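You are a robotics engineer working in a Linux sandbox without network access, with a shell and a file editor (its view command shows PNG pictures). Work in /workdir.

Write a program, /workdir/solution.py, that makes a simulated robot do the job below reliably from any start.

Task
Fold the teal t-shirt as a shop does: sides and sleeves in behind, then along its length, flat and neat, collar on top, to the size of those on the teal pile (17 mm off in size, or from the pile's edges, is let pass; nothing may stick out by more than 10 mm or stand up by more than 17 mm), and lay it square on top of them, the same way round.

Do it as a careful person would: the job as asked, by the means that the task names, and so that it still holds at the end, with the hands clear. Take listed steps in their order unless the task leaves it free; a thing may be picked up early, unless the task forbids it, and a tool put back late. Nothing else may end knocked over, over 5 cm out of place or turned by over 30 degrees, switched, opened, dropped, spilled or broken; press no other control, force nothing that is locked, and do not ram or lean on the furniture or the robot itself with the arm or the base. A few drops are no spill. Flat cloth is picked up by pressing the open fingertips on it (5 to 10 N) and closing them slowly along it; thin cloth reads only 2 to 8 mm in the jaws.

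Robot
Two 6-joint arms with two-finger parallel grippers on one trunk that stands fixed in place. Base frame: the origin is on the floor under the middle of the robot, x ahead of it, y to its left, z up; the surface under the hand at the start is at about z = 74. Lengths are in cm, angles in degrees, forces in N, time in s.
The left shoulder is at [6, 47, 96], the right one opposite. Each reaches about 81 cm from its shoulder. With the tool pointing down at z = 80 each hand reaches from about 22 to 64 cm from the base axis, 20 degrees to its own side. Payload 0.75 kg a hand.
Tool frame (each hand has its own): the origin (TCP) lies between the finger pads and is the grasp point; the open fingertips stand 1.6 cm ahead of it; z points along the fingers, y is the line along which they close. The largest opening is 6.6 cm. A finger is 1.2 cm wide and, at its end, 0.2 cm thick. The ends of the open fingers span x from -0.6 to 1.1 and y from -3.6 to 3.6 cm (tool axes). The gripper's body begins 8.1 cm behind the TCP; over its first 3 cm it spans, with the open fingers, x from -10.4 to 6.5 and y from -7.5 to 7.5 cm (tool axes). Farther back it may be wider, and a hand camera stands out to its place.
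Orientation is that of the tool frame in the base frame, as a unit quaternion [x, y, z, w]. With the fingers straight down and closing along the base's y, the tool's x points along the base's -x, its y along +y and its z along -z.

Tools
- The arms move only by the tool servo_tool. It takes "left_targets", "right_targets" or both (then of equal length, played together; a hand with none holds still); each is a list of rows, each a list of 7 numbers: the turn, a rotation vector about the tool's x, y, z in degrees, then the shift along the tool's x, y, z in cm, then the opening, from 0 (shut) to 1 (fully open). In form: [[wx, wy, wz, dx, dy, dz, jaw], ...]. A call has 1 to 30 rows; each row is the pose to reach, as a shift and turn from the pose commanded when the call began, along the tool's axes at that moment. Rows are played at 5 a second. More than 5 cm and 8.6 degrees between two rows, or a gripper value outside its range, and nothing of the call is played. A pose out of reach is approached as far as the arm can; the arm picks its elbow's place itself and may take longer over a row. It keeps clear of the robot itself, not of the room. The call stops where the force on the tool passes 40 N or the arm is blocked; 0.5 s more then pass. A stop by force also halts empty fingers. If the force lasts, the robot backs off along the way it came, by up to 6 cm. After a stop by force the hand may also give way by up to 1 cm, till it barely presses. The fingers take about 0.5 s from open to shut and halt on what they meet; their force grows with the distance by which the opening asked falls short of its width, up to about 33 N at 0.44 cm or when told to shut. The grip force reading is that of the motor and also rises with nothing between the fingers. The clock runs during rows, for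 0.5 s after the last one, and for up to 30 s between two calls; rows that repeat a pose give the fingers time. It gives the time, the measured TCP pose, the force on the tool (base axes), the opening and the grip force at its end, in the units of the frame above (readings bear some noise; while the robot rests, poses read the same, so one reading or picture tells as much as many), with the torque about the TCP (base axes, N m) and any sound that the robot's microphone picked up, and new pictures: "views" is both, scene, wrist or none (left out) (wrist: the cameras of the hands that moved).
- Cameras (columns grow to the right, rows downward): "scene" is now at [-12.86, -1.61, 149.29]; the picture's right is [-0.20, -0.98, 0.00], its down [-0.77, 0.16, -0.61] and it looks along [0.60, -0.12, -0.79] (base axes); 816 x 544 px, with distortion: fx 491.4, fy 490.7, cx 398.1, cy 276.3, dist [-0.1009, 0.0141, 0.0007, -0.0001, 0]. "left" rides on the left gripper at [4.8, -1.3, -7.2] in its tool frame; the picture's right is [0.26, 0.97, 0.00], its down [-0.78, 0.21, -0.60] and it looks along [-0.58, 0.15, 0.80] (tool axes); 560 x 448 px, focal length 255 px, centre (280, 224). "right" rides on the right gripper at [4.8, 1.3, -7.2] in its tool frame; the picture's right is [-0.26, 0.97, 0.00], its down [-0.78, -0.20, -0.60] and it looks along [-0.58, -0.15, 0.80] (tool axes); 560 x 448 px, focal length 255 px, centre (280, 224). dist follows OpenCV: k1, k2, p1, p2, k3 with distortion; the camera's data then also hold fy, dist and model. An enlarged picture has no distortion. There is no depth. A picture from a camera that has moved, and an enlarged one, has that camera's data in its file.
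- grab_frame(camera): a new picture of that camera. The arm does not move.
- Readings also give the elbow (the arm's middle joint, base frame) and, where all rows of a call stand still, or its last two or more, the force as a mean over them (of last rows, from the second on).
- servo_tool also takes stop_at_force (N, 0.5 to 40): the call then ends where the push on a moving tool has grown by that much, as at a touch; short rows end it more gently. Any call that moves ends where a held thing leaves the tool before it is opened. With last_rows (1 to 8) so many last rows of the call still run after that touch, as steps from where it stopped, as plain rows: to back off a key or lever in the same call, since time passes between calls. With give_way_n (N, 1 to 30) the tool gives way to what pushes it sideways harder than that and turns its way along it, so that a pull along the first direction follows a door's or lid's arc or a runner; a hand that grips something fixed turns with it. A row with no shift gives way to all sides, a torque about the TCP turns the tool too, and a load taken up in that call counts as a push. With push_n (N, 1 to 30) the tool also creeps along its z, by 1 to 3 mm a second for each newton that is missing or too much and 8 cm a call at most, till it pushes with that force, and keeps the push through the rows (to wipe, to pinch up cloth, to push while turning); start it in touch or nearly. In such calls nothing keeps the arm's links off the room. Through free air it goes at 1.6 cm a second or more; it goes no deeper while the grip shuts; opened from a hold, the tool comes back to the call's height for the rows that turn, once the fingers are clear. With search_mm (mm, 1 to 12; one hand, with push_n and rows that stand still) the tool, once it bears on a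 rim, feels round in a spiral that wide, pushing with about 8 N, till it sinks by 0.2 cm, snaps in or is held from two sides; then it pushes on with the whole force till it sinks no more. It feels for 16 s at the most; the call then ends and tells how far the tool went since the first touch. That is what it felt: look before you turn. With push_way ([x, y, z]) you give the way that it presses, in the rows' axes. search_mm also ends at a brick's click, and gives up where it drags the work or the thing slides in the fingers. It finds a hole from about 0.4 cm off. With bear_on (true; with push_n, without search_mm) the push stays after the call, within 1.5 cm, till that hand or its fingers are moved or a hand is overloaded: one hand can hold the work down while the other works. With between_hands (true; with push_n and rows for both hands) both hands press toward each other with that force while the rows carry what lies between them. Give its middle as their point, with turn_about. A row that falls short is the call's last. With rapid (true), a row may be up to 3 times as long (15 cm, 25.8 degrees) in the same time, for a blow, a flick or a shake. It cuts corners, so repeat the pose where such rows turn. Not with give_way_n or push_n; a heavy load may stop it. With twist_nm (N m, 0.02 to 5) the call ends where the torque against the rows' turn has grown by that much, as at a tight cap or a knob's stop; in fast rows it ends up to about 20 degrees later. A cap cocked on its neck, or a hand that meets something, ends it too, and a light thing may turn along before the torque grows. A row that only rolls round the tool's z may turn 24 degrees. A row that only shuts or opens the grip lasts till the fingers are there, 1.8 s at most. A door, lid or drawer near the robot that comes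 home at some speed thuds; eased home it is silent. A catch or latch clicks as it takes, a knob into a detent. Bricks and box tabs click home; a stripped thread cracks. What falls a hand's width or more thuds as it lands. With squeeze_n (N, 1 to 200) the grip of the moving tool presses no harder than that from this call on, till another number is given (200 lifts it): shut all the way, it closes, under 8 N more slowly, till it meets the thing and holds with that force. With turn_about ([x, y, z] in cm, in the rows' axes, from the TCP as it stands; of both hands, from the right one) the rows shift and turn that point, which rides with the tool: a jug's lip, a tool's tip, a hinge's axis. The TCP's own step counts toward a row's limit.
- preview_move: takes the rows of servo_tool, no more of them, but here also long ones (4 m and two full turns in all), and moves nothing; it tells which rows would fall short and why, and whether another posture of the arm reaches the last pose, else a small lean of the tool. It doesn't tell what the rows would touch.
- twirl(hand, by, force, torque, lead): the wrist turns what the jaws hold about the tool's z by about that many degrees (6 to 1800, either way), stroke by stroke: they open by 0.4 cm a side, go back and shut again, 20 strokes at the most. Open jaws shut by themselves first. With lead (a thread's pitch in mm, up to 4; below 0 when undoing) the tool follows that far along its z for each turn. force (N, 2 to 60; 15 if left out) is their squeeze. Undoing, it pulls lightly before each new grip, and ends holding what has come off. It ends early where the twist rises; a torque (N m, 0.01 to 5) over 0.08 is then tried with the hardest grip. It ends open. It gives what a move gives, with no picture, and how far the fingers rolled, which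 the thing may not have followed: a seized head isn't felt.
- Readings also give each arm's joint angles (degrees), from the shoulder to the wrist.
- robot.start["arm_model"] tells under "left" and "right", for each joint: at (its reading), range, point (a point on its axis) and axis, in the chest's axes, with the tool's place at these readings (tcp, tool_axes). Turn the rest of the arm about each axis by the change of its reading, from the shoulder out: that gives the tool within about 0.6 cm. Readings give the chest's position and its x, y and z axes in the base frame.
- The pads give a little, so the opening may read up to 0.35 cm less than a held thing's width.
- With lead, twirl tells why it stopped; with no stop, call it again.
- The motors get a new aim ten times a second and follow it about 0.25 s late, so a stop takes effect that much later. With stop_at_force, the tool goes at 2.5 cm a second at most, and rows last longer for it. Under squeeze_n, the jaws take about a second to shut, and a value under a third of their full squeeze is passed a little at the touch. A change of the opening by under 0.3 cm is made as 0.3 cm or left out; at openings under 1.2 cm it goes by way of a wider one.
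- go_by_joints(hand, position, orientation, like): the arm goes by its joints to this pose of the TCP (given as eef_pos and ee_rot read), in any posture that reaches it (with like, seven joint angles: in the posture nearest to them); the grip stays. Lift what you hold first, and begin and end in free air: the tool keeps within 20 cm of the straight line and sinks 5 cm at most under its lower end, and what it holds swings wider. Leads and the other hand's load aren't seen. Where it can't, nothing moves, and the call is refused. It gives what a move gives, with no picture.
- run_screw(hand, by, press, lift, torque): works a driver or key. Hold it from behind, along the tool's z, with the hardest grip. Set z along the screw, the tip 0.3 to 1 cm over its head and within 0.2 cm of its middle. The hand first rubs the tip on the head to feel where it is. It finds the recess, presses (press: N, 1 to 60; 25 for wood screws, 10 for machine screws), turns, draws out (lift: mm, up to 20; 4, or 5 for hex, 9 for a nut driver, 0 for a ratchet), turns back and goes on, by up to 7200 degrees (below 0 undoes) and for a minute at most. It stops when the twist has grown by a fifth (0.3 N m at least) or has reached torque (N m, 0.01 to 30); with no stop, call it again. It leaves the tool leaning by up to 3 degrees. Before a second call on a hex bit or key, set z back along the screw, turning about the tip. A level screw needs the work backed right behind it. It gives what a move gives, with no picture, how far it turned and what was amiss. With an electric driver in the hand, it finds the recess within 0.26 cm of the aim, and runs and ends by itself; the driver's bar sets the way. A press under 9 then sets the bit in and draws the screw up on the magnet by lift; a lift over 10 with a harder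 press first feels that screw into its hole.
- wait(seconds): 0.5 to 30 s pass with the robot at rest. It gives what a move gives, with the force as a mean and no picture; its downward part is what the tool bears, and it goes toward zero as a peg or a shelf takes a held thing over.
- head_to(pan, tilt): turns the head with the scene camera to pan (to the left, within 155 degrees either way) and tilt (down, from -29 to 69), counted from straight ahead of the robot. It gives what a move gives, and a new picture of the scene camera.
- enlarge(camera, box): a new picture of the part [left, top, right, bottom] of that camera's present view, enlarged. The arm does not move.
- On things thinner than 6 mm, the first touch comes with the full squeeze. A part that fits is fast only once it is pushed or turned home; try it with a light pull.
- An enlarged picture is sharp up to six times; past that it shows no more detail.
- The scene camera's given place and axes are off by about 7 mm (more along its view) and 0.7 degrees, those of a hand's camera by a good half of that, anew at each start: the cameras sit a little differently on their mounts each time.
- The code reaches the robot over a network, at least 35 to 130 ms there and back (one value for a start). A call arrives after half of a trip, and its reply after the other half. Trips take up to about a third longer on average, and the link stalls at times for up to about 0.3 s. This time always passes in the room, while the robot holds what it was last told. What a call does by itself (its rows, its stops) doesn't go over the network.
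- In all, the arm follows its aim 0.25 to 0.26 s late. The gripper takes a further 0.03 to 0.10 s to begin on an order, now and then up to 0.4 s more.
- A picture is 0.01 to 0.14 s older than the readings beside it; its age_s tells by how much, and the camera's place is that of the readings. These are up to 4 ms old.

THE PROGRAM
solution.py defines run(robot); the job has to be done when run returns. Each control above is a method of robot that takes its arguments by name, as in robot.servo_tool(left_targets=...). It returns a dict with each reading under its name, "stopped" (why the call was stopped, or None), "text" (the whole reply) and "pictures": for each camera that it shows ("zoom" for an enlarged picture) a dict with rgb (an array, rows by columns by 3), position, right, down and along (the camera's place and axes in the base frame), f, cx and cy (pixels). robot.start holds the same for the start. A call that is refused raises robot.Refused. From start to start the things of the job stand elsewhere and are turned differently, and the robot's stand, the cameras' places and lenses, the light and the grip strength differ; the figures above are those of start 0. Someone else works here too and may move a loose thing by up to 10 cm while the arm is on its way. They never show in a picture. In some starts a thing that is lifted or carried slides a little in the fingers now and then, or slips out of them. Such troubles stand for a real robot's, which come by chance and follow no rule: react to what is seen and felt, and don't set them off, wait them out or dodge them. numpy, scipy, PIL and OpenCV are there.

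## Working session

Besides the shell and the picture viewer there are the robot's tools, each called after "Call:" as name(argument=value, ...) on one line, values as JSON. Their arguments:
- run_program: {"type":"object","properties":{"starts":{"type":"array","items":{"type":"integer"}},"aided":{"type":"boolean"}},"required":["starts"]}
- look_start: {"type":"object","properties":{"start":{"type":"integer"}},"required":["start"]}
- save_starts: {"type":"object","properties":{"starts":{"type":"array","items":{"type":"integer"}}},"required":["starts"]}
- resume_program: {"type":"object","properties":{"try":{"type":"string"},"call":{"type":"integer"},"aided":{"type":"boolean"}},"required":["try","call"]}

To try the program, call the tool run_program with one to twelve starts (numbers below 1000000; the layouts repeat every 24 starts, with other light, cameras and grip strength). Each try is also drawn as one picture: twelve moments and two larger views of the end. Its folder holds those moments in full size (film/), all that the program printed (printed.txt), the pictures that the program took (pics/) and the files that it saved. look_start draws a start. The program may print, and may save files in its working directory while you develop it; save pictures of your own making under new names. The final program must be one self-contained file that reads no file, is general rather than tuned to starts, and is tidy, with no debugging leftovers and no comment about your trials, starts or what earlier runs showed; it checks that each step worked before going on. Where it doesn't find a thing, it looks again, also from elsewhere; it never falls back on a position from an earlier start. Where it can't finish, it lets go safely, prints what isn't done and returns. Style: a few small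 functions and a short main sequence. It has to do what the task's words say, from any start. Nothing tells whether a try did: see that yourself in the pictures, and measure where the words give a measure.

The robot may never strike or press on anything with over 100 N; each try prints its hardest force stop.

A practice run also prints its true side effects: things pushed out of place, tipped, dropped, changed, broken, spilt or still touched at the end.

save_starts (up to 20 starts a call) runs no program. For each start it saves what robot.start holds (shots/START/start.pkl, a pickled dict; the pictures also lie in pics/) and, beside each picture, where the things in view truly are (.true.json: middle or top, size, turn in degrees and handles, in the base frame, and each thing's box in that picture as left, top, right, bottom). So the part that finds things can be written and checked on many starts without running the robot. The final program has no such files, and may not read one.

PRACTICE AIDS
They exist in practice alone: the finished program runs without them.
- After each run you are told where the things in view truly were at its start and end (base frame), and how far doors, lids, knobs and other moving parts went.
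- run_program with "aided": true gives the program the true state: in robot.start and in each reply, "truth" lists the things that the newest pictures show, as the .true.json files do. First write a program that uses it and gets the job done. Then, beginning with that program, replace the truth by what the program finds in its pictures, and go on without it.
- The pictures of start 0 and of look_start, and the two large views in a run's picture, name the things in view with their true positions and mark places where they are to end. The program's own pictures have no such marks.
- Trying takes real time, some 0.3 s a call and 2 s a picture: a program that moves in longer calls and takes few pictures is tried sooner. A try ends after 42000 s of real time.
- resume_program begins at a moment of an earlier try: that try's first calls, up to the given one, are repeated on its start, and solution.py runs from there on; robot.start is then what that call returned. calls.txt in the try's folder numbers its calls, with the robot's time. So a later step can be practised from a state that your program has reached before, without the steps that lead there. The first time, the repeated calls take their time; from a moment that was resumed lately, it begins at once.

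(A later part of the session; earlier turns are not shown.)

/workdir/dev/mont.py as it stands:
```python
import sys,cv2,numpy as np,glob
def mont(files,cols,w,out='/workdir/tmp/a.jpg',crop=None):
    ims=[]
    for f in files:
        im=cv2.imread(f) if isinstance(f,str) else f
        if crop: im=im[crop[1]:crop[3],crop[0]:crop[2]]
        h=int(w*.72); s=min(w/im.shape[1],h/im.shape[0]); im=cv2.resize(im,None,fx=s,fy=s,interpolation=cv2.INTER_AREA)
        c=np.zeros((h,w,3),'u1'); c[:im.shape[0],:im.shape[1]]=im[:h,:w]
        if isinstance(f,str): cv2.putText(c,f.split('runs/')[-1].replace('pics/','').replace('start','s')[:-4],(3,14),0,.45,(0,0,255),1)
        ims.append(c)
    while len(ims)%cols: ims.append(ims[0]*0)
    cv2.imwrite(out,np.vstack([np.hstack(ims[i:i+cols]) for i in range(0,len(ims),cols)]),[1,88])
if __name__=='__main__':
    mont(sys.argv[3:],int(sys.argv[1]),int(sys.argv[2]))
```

Call:
run_program(starts=[6,9,15,22,21,20,13,7,19,23,10,3], aided=true)

```text
start 6: the program ran to its end; ended at 284 s after 197 calls; force stops 0; side effects: none; picture: runs/028_start6/film.png
truly, at the start (base frame, cm): teal t-shirt middle [46.8, 10.2, 76.2], its own corners (two of the hem, then the upper outer ends) [[41.3, 9.3, 74.3], [47.3, 10.6, 74.2], [48.3, 3.3, 74.1], [45.7, 22.4, 74.2]], the middle of its top edge [52.2, 12.3, 74.2], 22% lying open; folded teal t-shirt middle [56.6, -19.8, 77.1], turned -76.0 degrees; folded teal t-shirt middle [57.6, -18.5, 75.0], turned -79.0 degrees
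truly, at the end (base frame, cm): teal t-shirt middle [49.0, 35.3, 75.7], its own corners (two of the hem, then the upper outer ends) [[52.2, 44.9, 74.8], [58.2, 45.3, 74.2], [64.5, 42.7, 74.3], [27.3, 33.4, 74.3]], the middle of its top edge [49.4, 44.3, 75.2], 35% lying open

start 9: the program ran to its end; ended at 303 s after 211 calls; force stops 0; side effects: none; picture: runs/028_start9/film.png
truly, at the start (base frame, cm): teal t-shirt middle [56.1, 6.5, 76.2], its own corners (two of the hem, then the upper outer ends) [[51.3, 3.7, 74.3], [56.4, 7.1, 74.2], [60.0, 0.7, 74.1], [50.5, 17.5, 74.1]], the middle of its top edge [60.3, 10.5, 74.2], 22% lying open; folded teal t-shirt middle [43.0, -29.7, 77.1], turned -59.0 degrees; folded teal t-shirt middle [43.6, -29.2, 75.0], turned -62.0 degrees
truly, at the end (base frame, cm): teal t-shirt middle [42.7, 31.3, 75.9], its own corners (two of the hem, then the upper outer ends) [[41.6, 27.8, 74.1], [48.0, 25.5, 74.1], [60.7, 41.8, 74.9], [29.8, 29.3, 74.4]], the middle of its top edge [48.6, 35.7, 74.1], 30% lying open

start 15: the program ran to its end; ended at 310 s after 217 calls; force stops 0; side effects: none; picture: runs/028_start15/film.png
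truly, at the start (base frame, cm): teal t-shirt middle [55.7, 6.8, 76.2], its own corners (two of the hem, then the upper outer ends) [[52.0, 2.6, 74.3], [55.8, 7.5, 74.2], [61.2, 2.5, 74.1], [47.0, 15.6, 74.2]], the middle of its top edge [58.5, 11.9, 74.2], 22% lying open; folded teal t-shirt middle [54.7, -14.6, 77.1], turned -118.0 degrees; folded teal t-shirt middle [55.6, -14.3, 75.0], turned -121.0 degrees
truly, at the end (base frame, cm): teal t-shirt middle [43.5, 32.7, 75.8], its own corners (two of the hem, then the upper outer ends) [[44.8, 26.0, 74.2], [54.2, 29.9, 74.2], [60.1, 42.8, 74.9], [38.9, 30.8, 74.1]], the middle of its top edge [50.0, 34.3, 74.5], 33% lying open

start 22: the program ran to its end; ended at 272 s after 194 calls; force stops 0; side effects: none; picture: runs/028_start22/film.png
truly, at the start (base frame, cm): teal t-shirt middle [39.5, 7.6, 76.2], its own corners (two of the hem, then the upper outer ends) [[34.1, 6.1, 74.3], [40.0, 8.1, 74.2], [41.8, 0.9, 74.1], [37.0, 19.6, 74.1]], the middle of its top edge [44.6, 10.3, 74.2], 22% lying open; folded teal t-shirt middle [52.6, -20.5, 77.1], turned -59.0 degrees; folded teal t-shirt middle [53.2, -20.0, 75.0], turned -62.0 degrees
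truly, at the end (base frame, cm): teal t-shirt middle [44.3, 31.5, 75.8], its own corners (two of the hem, then the upper outer ends) [[40.5, 35.3, 74.2], [51.5, 38.5, 74.2], [60.2, 32.4, 74.1], [29.9, 29.3, 76.1]], the middle of its top edge [49.7, 39.5, 74.2], 29% lying open

start 21: the program ran to its end; ended at 75 s after 48 calls; force stops 2, the hardest at 41 N; side effects: none; picture: runs/028_start21/film.png
truly, at the start (base frame, cm): teal t-shirt middle [45.4, -3.2, 76.2], its own corners (two of the hem, then the upper outer ends) [[40.5, -5.8, 74.3], [45.8, -2.6, 74.2], [49.0, -9.3, 74.1], [40.5, 8.0, 74.2]], the middle of its top edge [49.8, 0.5, 74.2], 22% lying open; folded teal t-shirt middle [42.4, -45.6, 77.1], turned -118.0 degrees; folded teal t-shirt middle [43.3, -45.2, 75.0], turned -121.0 degrees
truly, at the end (base frame, cm): teal t-shirt middle [46.9, 33.8, 75.8], its own corners (two of the hem, then the upper outer ends) [[44.5, 27.2, 74.1], [56.6, 35.8, 74.1], [56.3, 47.2, 74.1], [30.2, 28.7, 75.3]], the middle of its top edge [54.2, 35.3, 74.2], 28% lying open; brown carton right bottom flap middle [22.8, 85.0, 74.5], turned to -0.0 degrees (shut 90.0, open 0.0)
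truly, parts that move: brown carton right bottom flap turns from 90 (shut) to 0 (open) degrees: -0 at the start, -0 to -0 on the way, -0 at the end; brown carton right wall turns from 90 (shut) to 0 (open) degrees: 2 at the start, 2 to 2 on the way, 2 at the end; brown carton back bottom flap turns from 90 (shut) to 0 (open) degrees: 0 at the start, 0 to 0 on the way, 0 at the end
the pile cannot be made out

start 20: the program ran to its end; ended at 75 s after 48 calls; force stops 2, the hardest at 40 N; side effects: none; picture: runs/028_start20/film.png
truly, at the start (base frame, cm): teal t-shirt middle [46.8, -10.6, 76.2], its own corners (two of the hem, then the upper outer ends) [[41.9, -13.2, 74.3], [47.2, -10.0, 74.2], [50.5, -16.6, 74.1], [41.7, 0.6, 74.1]], the middle of its top edge [51.2, -6.8, 74.2], 22% lying open; folded teal t-shirt middle [41.0, -39.8, 77.1], turned -89.0 degrees; folded teal t-shirt middle [42.0, -39.4, 75.0], turned -91.0 degrees
truly, at the end (base frame, cm): teal t-shirt middle [45.1, 35.3, 76.1], its own corners (two of the hem, then the upper outer ends) [[47.9, 31.5, 74.2], [55.9, 44.7, 75.5], [54.1, 40.8, 74.1], [30.3, 29.1, 76.2]], the middle of its top edge [52.3, 35.3, 74.6], 26% lying open; brown carton right bottom flap middle [27.7, 85.0, 74.5], turned to -0.0 degrees (shut 90.0, open 0.0); brown carton back bottom flap middle [27.3, 88.0, 75.1], turned to 0.0 degrees (shut 90.0, open 0.0)
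truly, parts that move: brown carton right bottom flap turns from 90 (shut) to 0 (open) degrees: -0 at the start, -0 to -0 on the way, -0 at the end; brown carton back bottom flap turns from 90 (shut) to 0 (open) degrees: 0 at the start, 0 to 0 on the way, 0 at the end; brown carton right wall turns from 90 (shut) to 0 (open) degrees: 2 at the start, 2 to 2 on the way, 2 at the end
the pile cannot be made out

start 13: the program ran to its end; ended at 273 s after 195 calls; force stops 1, the hardest at 40 N; side effects: none; picture: runs/028_start13/film.png
truly, at the start (base frame, cm): teal t-shirt middle [49.9, 5.8, 76.2], its own corners (two of the hem, then the upper outer ends) [[44.5, 4.6, 74.3], [50.5, 6.3, 74.2], [51.8, -1.0, 74.1], [48.1, 18.0, 74.2]], the middle of its top edge [55.2, 8.2, 74.2], 22% lying open; folded teal t-shirt middle [55.5, -23.8, 77.1], turned -102.0 degrees; folded teal t-shirt middle [56.5, -24.0, 75.0], turned -105.0 degrees
truly, at the end (base frame, cm): teal t-shirt middle [43.5, 33.2, 75.9], its own corners (two of the hem, then the upper outer ends) [[42.1, 29.8, 74.2], [47.2, 26.7, 74.1], [61.9, 39.2, 74.1], [29.9, 32.1, 74.1]], the middle of its top edge [52.1, 30.1, 74.2], 30% lying open

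start 7: the program ran to its end; ended at 389 s after 279 calls; force stops 2, the hardest at 40 N; side effects: none; picture: runs/028_start7/film.png
truly, at the start (base frame, cm): teal t-shirt middle [45.2, -9.4, 76.2], its own corners (two of the hem, then the upper outer ends) [[40.4, -12.3, 74.3], [45.5, -8.8, 74.2], [49.2, -15.2, 74.1], [39.5, 1.5, 74.1]], the middle of its top edge [49.3, -5.4, 74.2], 22% lying open; folded teal t-shirt middle [37.0, -35.1, 77.1], turned -87.0 degrees; folded teal t-shirt middle [38.0, -34.6, 75.0], turned -90.0 degrees
truly, at the end (base frame, cm): teal t-shirt middle [43.5, 31.6, 75.9], its own corners (two of the hem, then the upper outer ends) [[41.3, 26.0, 74.2], [52.1, 26.0, 74.2], [58.9, 44.0, 74.1], [30.4, 29.0, 74.7]], the middle of its top edge [52.4, 35.8, 75.8], 32% lying open; brown carton right bottom flap middle [27.8, 85.0, 74.5], turned to -0.0 degrees (shut 90.0, open 0.0)
truly, parts that move: brown carton right bottom flap turns from 90 (shut) to 0 (open) degrees: -0 at the start, -0 to -0 on the way, -0 at the end; brown carton back bottom flap turns from 90 (shut) to 0 (open) degrees: 0 at the start, 0 to 0 on the way, 0 at the end; brown carton right wall turns from 90 (shut) to 0 (open) degrees: 2 at the start, 2 to 2 on the way, 2 at the end

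start 19: the program ran to its end; ended at 241 s after 173 calls; force stops 0; side effects: none; picture: runs/028_start19/film.png
truly, at the start (base frame, cm): teal t-shirt middle [51.6, 6.7, 76.2], its own corners (two of the hem, then the upper outer ends) [[47.0, 3.5, 74.3], [51.9, 7.4, 74.2], [56.0, 1.3, 74.1], [45.1, 17.2, 74.2]], the middle of its top edge [55.4, 11.0, 74.2], 22% lying open; folded teal t-shirt middle [43.9, -29.7, 77.1], turned -101.0 degrees; folded teal t-shirt middle [44.9, -29.9, 75.0], turned -103.0 degrees
truly, at the end (base frame, cm): teal t-shirt middle [43.2, 31.8, 75.9], its own corners (two of the hem, then the upper outer ends) [[42.1, 26.0, 74.2], [52.8, 27.5, 74.2], [60.7, 42.6, 75.3], [30.3, 28.8, 75.0]], the middle of its top edge [51.7, 35.8, 74.2], 32% lying open

start 23: the program ran to its end; ended at 330 s after 236 calls; force stops 0; side effects: none; picture: runs/028_start23/film.png
truly, at the start (base frame, cm): teal t-shirt middle [47.3, 6.5, 76.2], its own corners (two of the hem, then the upper outer ends) [[41.9, 5.0, 74.3], [47.8, 7.0, 74.2], [49.6, -0.2, 74.1], [44.7, 18.5, 74.1]], the middle of its top edge [52.4, 9.2, 74.2], 22% lying open; folded teal t-shirt middle [41.6, -23.8, 77.1], turned -120.0 degrees; folded teal t-shirt middle [42.4, -23.5, 75.0], turned -122.0 degrees
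truly, at the end (base frame, cm): teal t-shirt middle [44.9, 31.6, 76.3], its own corners (two of the hem, then the upper outer ends) [[41.0, 35.5, 74.2], [47.7, 35.0, 74.2], [65.1, 38.8, 75.0], [30.4, 28.4, 76.0]], the middle of its top edge [48.3, 39.1, 74.2], 27% lying open

start 10: the program ran to its end; ended at 84 s after 54 calls; force stops 0; side effects: te pile was pushed out of place; te pile was pushed out of place; picture: runs/028_start10/film.png
truly, at the start (base frame, cm): teal t-shirt middle [48.7, 13.7, 76.2], its own corners (two of the hem, then the upper outer ends) [[44.2, 10.4, 74.3], [49.0, 14.4, 74.2], [53.2, 8.3, 74.1], [42.0, 24.1, 74.2]], the middle of its top edge [52.5, 18.1, 74.2], 22% lying open; folded teal t-shirt middle [52.2, -20.1, 77.1], turned -104.0 degrees; folded teal t-shirt middle [53.1, -20.2, 75.0], turned -106.0 degrees
truly, at the end (base frame, cm): teal t-shirt middle [43.8, 32.5, 75.9], its own corners (two of the hem, then the upper outer ends) [[44.5, 25.6, 74.2], [52.0, 27.3, 74.1], [60.9, 42.9, 74.9], [37.9, 32.9, 74.1]], the middle of its top edge [49.7, 37.0, 74.6], 34% lying open
the pile cannot be made out

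start 3: the program ran to its end; ended at 314 s after 233 calls; force stops 0; side effects: none; picture: runs/028_start3/film.png
truly, at the start (base frame, cm): teal t-shirt middle [47.7, -2.3, 76.2], its own corners (two of the hem, then the upper outer ends) [[43.9, -6.3, 74.3], [47.9, -1.6, 74.2], [53.1, -6.8, 74.1], [39.4, 6.7, 74.1]], the middle of its top edge [50.7, 2.7, 74.2], 22% lying open; folded teal t-shirt middle [48.8, -43.0, 77.1], turned -111.0 degrees; folded teal t-shirt middle [49.7, -42.6, 75.0], turned -114.0 degrees
truly, at the end (base frame, cm): teal t-shirt middle [45.1, 34.3, 76.0], its own corners (two of the hem, then the upper outer ends) [[41.8, 28.2, 74.1], [58.7, 39.0, 74.2], [47.0, 40.7, 74.1], [38.7, 28.8, 74.1]], the middle of its top edge [56.0, 34.0, 75.8], 25% lying open; brown carton right bottom flap middle [27.8, 85.0, 74.5], turned to -0.0 degrees (shut 90.0, open 0.0); brown carton back bottom flap middle [27.4, 88.0, 75.1], turned to 0.0 degrees (shut 90.0, open 0.0)
truly, parts that move: brown carton right bottom flap turns from 90 (shut) to 0 (open) degrees: -0 at the start, -0 to -0 on the way, -0 at the end; brown carton right wall turns from 90 (shut) to 0 (open) degrees: 2 at the start, 2 to 2 on the way, 2 at the end; brown carton back bottom flap turns from 90 (shut) to 0 (open) degrees: 0 at the start, 0 to 0 on the way, 0 at the end
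```

```bash
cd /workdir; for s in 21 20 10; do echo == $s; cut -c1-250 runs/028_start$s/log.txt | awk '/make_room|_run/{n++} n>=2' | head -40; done
```

```text
== 21
[836|60] look 04_run area 407 top_z 79.0
[838|60]   pile? [ 42.2  -45.31] [-28.34 399.89   0.92]
[840|60] SLABS [] seen [ 42.2  -45.31] -28.3
[840|60] pile [ 42.2  -45.31] -28.3 off 7.37 [90.   23.   -0.15 -1.4 ]
  t=63.6 | r [ 35.2 -56.6   7.7] e[0.4 0.1 0.7] lean18 F[ 2 -1  1] T[0.06 0.05 0.04] o5.61 g0
  t=65.0 | r [ 36.3 -54.6   0.7] e[0.5 0.1 0.4] lean18 F[ 2 -1  2] T[0.06 0.07 0.06] o5.61 g0
  t=66.5 | r [ 46.4 -30.7   0.2] e[ -9.1 -19.4   0.1] lean18 F[-3  2  1] T[-0.09 -0.04 -0.07] o5.61 g0 stops so far: 1, the hardest at 40 N stopped in row 5 (right hand): the force on the tool passed its limit at 40 N (the readings are from after the
[851|66] push end [ -9.64 -19.54  -0.3 ] [-0.11 -0.53 27.02]
  t=67.5 | r [ 44.8 -31.8   0.7] e[ -7.1 -17.9  -0.3] lean18 F[3 2 1] T[-0.02 -0.05 -0.1 ] o5.61 g0 stops so far: 2, the hardest at 41 N stopped in row 2 (right hand): the force on the tool passed its limit at 41 N (the readings are from after the st
  t=69.9 | r [ 24. -64.  38.] e[-0.3  0.2 -0.4] lean0 F[-3  3 -4] T[ 0.   -0.13 -0.02] o6.59 g0 stops so far: 2, the hardest at 41 N
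[859|70] expect [ 55.84 -26.47] -60.5
[860|70]   pile? [46.63 32.62] [-51.37 387.47   0.74]
[860|70]   pile? [ 44.24 -41.7 ] [-33.69 386.38   0.91]
[860|70]   pile? [ 44.24 -41.7 ] [-33.69 386.38   0.91]
[865|70]   pile? [46.54 32.73] [-51.4  390.99   0.74]
[865|70]   pile? [ 44.28 -41.78] [-33.69 390.17   0.91]
[865|70]   pile? [ 44.28 -41.78] [-33.69 390.17   0.91]
[870|70]   pile? [46.6  32.56] [-51.43 383.69   0.74]
[870|70]   pile? [ 44.17 -41.58] [-33.69 383.5    0.91]
[870|70]   pile? [ 44.17 -41.58] [-33.69 383.5    0.91]
[872|70] SLABS [] seen [ 55.84 -26.47] -60.5
[872|70] TROUBLE the pile cannot be made out
== 20
[888|60] look 04_run area 388 top_z 79.7
[889|60]   pile? [ 40.99 -39.64] [  0.98 412.95   0.91]
[891|60] SLABS [] seen [ 40.99 -39.64] 1.0
[891|60] pile [ 40.99 -39.64] 1.0 off 7.58 [90.  23.   0.  -2.7]
  t=63.5 | r [ 36.9 -53.    7.7] e[ 0.4 -0.1  0.7] lean18 F[ 1 -1  2] T[0.01 0.05 0.03] o5.60 g0
  t=64.9 | r [ 36.9 -50.7   0.7] e[0.6 0.1 0.4] lean18 F[ 1 -1  1] T[0.04 0.06 0.06] o5.60 g0
  t=66.3 | r [ 41.2 -20.8   0.3] e[ -5.1 -26.5   0.5] lean18 F[-4  2  1] T[-0.05 -0.03 -0.08] o5.60 g0 stops so far: 1, the hardest at 40 N stopped in row 4 (right hand): the force on the tool passed its limit at 40 N (the readings are from after the
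[901|66] push end [ -5.75 -26.58   0.12] [-1.16 -1.64 55.14]
  t=67.5 | r [ 39.7 -21.9   0.7] e[ -2.8 -22.7   0. ] lean18 F[-2  0  2] T[-0.04 -0.05 -0.05] o5.60 g0 stops so far: 2, the hardest at 40 N stopped in row 3 (right hand): the force on the tool passed its limit at 40 N (the readings are from after the
  t=70.3 | r [ 24. -64.  38.] e[-0.2 -0.  -0.3] lean0 F[-2  2 -4] T[-0.02 -0.07  0.01] o6.59 g0 stops so far: 2, the hardest at 40 N
[909|70] expect [ 52.51 -19.73] -61.1
[910|70]   pile? [ 41.45 -34.69] [-97.13 391.16   0.91]
[910|70]   pile? [45.28 34.88] [-58.67 369.93   0.74]
[910|70]   pile? [ 41.45 -34.69] [-97.13 391.16   0.91]
[914|70]   pile? [ 41.47 -34.83] [-96.84 392.74   0.91]
[914|70]   pile? [45.25 34.88] [-58.6  371.88   0.74]
[914|70]   pile? [ 41.47 -34.83] [-96.84 392.74   0.91]
[920|70]   pile? [ 41.45 -34.68] [-96.01 389.75   0.91]
[920|70]   pile? [45.27 34.92] [-58.62 367.26   0.74]
[920|70]   pile? [ 41.45 -34.68] [-96.01 389.75   0.91]
[921|70] SLABS [] seen [ 52.51 -19.73] -61.1
[921|70] TROUBLE the pile cannot be made out
== 10
[838|58] look 04_run area 501 top_z 79.8
[840|58]   pile? [45.01 33.72] [-45.   476.92   0.75]
[840|58]   pile? [ 51.92 -19.96] [-14.04 400.67   0.92]
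[842|58] SLABS [] seen [ 51.92 -19.96] -14.0
[842|58] pile [ 51.92 -19.96] -14.0 off 6.33 [180.   18.    0.   -2.7]
  t=60.8 | r [ 65.6 -27.8   7.7] e[0.4 0.1 0.2] lean16 F[-10  -4   0] T[-0.01  0.12 -0.05] o5.60 g0
  t=62.4 | r [ 63.4 -27.3   0.6] e[0.5 0.2 0.4] lean10 F[5 2 1] T[ 0.04 -0.09 -0.06] o5.60 g0
  t=65.4 | r [ 38.9 -21.4   0.3] e[ 0.7 -0.3  0.2] lean18 F[ 8 -3  5] T[-0.04 -0.07 -0.06] o5.62 g0
[859|65] push end [ 0.26 -0.48 -0.19] [ 0.46 -0.29 -0.86]
  t=66.1 | r [ 40.5 -23.4   0.7] e[-0.5  0.3 -0. ] lean18 F[-3 -2  0] T[ 0.01 -0.08 -0.11] o5.60 g0
  t=68.3 | r [ 24. -64.  38.] e[ 0.   0.3 -0.8] lean0 F[-3  1 -3] T[-0.02 -0.13 -0.02] o6.59 g0
[865|68] expect [37.81 -8.79] -62.6
[866|68]   pile? [44.98 33.59] [-47.49 476.84   0.75]
[866|68]   pile? [34.84 -9.31] [-55.22 396.56   0.87]
[868|68] SLABS [] seen [34.84 -9.31] -55.2
[868|68] pile [34.84 -9.31] -55.2 off 4.15 [ 0.   18.   -0.15 -2.7 ]
  t=72.2 | r [28.3  4.6  7.6] e[0.4 0.3 0.8] lean6 F[1 3 1] T[-0.12  0.08  0.04] o5.60 g0
  t=73.8 | r [29.6  2.7  0.6] e[0.1 0.2 0.3] lean14 F[ -4 -11   1] T[0.15 0.01 0.03] o5.60 g0
  t=76.6 | r [ 46.  -15.9   0.4] e[0.3 0.7 1.6] lean18 F[ 7  6 14] T[-0.12  0.47  0.01] o5.58 g0
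[883|77] push end [0.23 0.54 1.26] [ 0.97 -0.74  1.09]
  t=77.4 | r [ 46.7 -13.3   0.7] e[ 0.2 -0.4  1.3] lean16 F[-7 -9  6] T[0.06 0.04 0.1 ] o5.58 g0
  t=80.2 | r [ 24. -64.  38.] e[-0.4 -0.1 -0.5] lean0 F[-3  2 -4] T[-0.11 -0.08 -0.01] o6.59 g0
[890|80] expect [ 40.77 -26.52] -103.8
[892|80]   pile? [ 39.9 -20.2] [-88.33 567.89   0.78]
[892|80]   pile? [45.   33.62] [-137.12  476.88    0.75]
[892|80]   pile? [ 39.9 -20.2] [-88.33 567.89   0.78]
[896|80]   pile? [ 40.01 -20.05] [-88.1  568.18   0.78]
[896|80]   pile? [45.12 33.87] [-135.    481.36    0.75]
[896|80]   pile? [ 40.01 -20.05] [-88.1  568.18   0.78]
[901|80]   pile? [ 39.92 -20.28] [-88.34 569.42   0.78]
[901|80]   pile? [44.87 33.53] [-135.    475.02    0.75]
[901|80]   pile? [ 39.92 -20.28] [-88.34 569.42   0.78]
[903|80] SLABS [] seen [ 40.77 -26.52] -103.8
[903|80] TROUBLE the pile cannot be made out
```

```bash
cd /workdir; grep -h "\] cal" runs/028_*/log.txt | cut -c1-200; for s in 6 9 15 22 13 7 19 23 3; do echo == $s $(grep -c "expect" runs/028_start$s/log.txt) $(grep RES runs/028_start$s/log.txt | awk '{printf "%s %.1f ", $3,$4}'); done; grep -H -i "stopped\|force" runs/028_*/log.txt | cut -c1-330
```

```text
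[84|34] cal [-0.9   0.24  0.27  0.02 -0.27  0.48 -0.06  0.27  0.01 -0.03 -0.26  0.02] [0.17 0.04 0.09 0.08 0.13 0.27 0.06 0.17 0.12]
[88|35] cal [-0.1  -0.48 -0.29 -1.04  0.33  0.63 -0.02 -0.28  0.1  -0.    0.1   0.02] [0.16 0.11 0.12 0.22 0.04 0.07 0.04 0.08 0.06]
[89|35] cal [-0.06 -0.21 -0.2   1.09 -0.32  0.77  0.05  0.05  0.02 -0.19  0.08  0.03] [0.02 0.08 0.02 0.04 0.05 0.08 0.04 0.07 0.12]
[88|35] cal [ 0.42 -0.56 -0.3  -0.46  0.05 -0.91 -0.14  0.23  0.04  0.27 -0.85 -0.13] [0.04 0.04 0.08 0.23 0.11 0.12 0.03 0.04 0.13]
[88|35] cal [ 0.12  0.41 -0.03  1.27  0.4  -0.97  0.11 -0.08 -0.07  0.03  0.25  0.02] [0.07 0.11 0.02 0.03 0.06 0.06 0.08 0.16 0.19]
[82|35] cal [-0.43  0.54 -0.54  1.43  1.06 -0.67  0.24  0.3   0.07 -0.04 -0.11 -0.07] [0.24 0.19 0.05 0.21 0.14 0.02 0.05 0.04 0.04]
[81|34] cal [-0.12  0.02  0.46  0.43  0.19  1.27 -0.01 -0.15 -0.01 -0.05  0.27  0.15] [0.01 0.05 0.02 0.03 0.03 0.13 0.02 0.09 0.03]
[88|35] cal [ 0.12 -0.49 -0.03  0.2  -0.22 -0.35 -0.06  0.34 -0.02  0.07 -0.26 -0.06] [0.08 0.02 0.04 0.05 0.06 0.05 0.09 0.01 0.06]
[82|34] cal [-0.09  0.29 -0.61 -0.43 -0.38  0.15  0.04 -0.5  -0.01 -0.12  0.26 -0.01] [0.18 0.07 0.05 0.07 0.08 0.27 0.04 0.15 0.28]
[86|34] cal [ 0.93 -0.06  0.65 -0.29 -0.53  0.52 -0.1   0.06  0.01 -0.03 -0.12  0.  ] [0.12 0.08 0.08 0.16 0.06 0.01 0.02 0.04 0.03]
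[83|34] cal [ 0.06 -0.01 -0.62 -0.67  0.45 -1.29  0.08 -0.06 -0.06  0.07 -0.05  0.01] [0.12 0.09 0.08 0.08 0.05 0.07 0.03 0.07 0.05]
[87|35] cal [ 0.11 -0.21 -0.32 -0.76  0.18  0.01 -0.03 -0.43  0.07  0.05  0.19 -0.05] [0.11 0.01 0.06 0.07 0.1  0.08 0.03 0.06 0.08]
== 6 19 aside 0.4 station 0.3 home 0.6 aside 0.6 station 0.6 home 0.2
== 9 21 aside 0.7 station 0.5 home 0.6 aside 0.5 station 0.4 home 0.2
== 15 22 aside 0.2 station 0.9 home 0.4 aside 1.0 station 0.3 home 0.3
== 22 20 aside 0.6 station 0.8 home 0.9 aside 0.6 station 0.7 home 0.4
== 13 20 aside 0.8 station 0.9 home 0.5 aside 0.1 station 0.7 home 0.2
== 7 32 aside 0.6 station 1.0 home 0.4 aside 0.8 station 2.4 home 0.6
== 19 17 aside 0.3 station 0.2 home 0.8 aside 0.7 station 0.2 home 0.7
== 23 26 aside 0.9 station 2.6 home 0.7 aside 0.5 station 5.7 home 0.7
== 3 24 aside 0.2 station 0.8 home 0.3 aside 0.7 station 0.9 home 0.6
runs/028_start13/log.txt:  t=120.7 | r [ 37.9 -28.8   0.1] e[-1.9  2.9  0.1] lean18 F[-2 -2  0] T[ 0.07 -0.03  0.06] o5.60 g0 stops so far: 1, the hardest at 40 N stopped in row 16 (right hand): the force on the tool passed its limit at 40 N (the readings are from after the stop); the commanded pose is now the measured one
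runs/028_start20/log.txt:  t=66.3 | r [ 41.2 -20.8   0.3] e[ -5.1 -26.5   0.5] lean18 F[-4  2  1] T[-0.05 -0.03 -0.08] o5.60 g0 stops so far: 1, the hardest at 40 N stopped in row 4 (right hand): the force on the tool passed its limit at 40 N (the readings are from after the stop); the commanded pose is now the measured one
runs/028_start20/log.txt:  t=67.5 | r [ 39.7 -21.9   0.7] e[ -2.8 -22.7   0. ] lean18 F[-2  0  2] T[-0.04 -0.05 -0.05] o5.60 g0 stops so far: 2, the hardest at 40 N stopped in row 3 (right hand): the force on the tool passed its limit at 40 N (the readings are from after the stop); the commanded pose is now the measured one
runs/028_start21/log.txt:  t=66.5 | r [ 46.4 -30.7   0.2] e[ -9.1 -19.4   0.1] lean18 F[-3  2  1] T[-0.09 -0.04 -0.07] o5.61 g0 stops so far: 1, the hardest at 40 N stopped in row 5 (right hand): the force on the tool passed its limit at 40 N (the readings are from after the stop); the commanded pose is now the measured one
runs/028_start21/log.txt:  t=67.5 | r [ 44.8 -31.8   0.7] e[ -7.1 -17.9  -0.3] lean18 F[3 2 1] T[-0.02 -0.05 -0.1 ] o5.61 g0 stops so far: 2, the hardest at 41 N stopped in row 2 (right hand): the force on the tool passed its limit at 41 N (the readings are from after the stop); the commanded pose is now the measured one
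runs/028_start7/log.txt:  t=344.1 | r [ 40.2 -33.1   0.1] e[-7.7  7.6  0.3] lean18 F[-1 -4  2] T[ 0.06 -0.01  0.13] o5.65 g0 stops so far: 1, the hardest at 40 N stopped in row 8 (right hand): the force on the tool passed its limit at 40 N (the readings are from after the stop); the commanded pose is now the measured one
runs/028_start7/log.txt:  t=345.4 | r [ 37.7 -32.7   0.7] e[-2.   2.4 -0.3] lean18 F[ 0 -2  2] T[ 0.04 -0.08  0.13] o5.68 g1 stops so far: 2, the hardest at 40 N stopped in row 3 (right hand): the force on the tool passed its limit at 40 N (the readings are from after the stop); the commanded pose is now the measured one
```

```bash
cd /workdir; ls runs/028_start10/film runs/028_start20/film; python3 dev/mont.py 3 660 $(ls runs/028_start10/film/* | tail -5) $(ls runs/028_start20/film/* | tail -4)
```

```text
runs/028_start10/film:
00_0s.png
01_9s.png
02_15s.png
03_32s.png
04_37s.png
05_54s.png
06_58s.png
07_69s.png
08_74s.png
09_82s.png
10_83s.png
11_84s.png

runs/028_start20/film:
00_0s.png
01_3s.png
02_15s.png
03_20s.png
04_32s.png
05_39s.png
06_52s.png
07_58s.png
08_66s.png
09_73s.png
10_75s.png
11_75s.png
```

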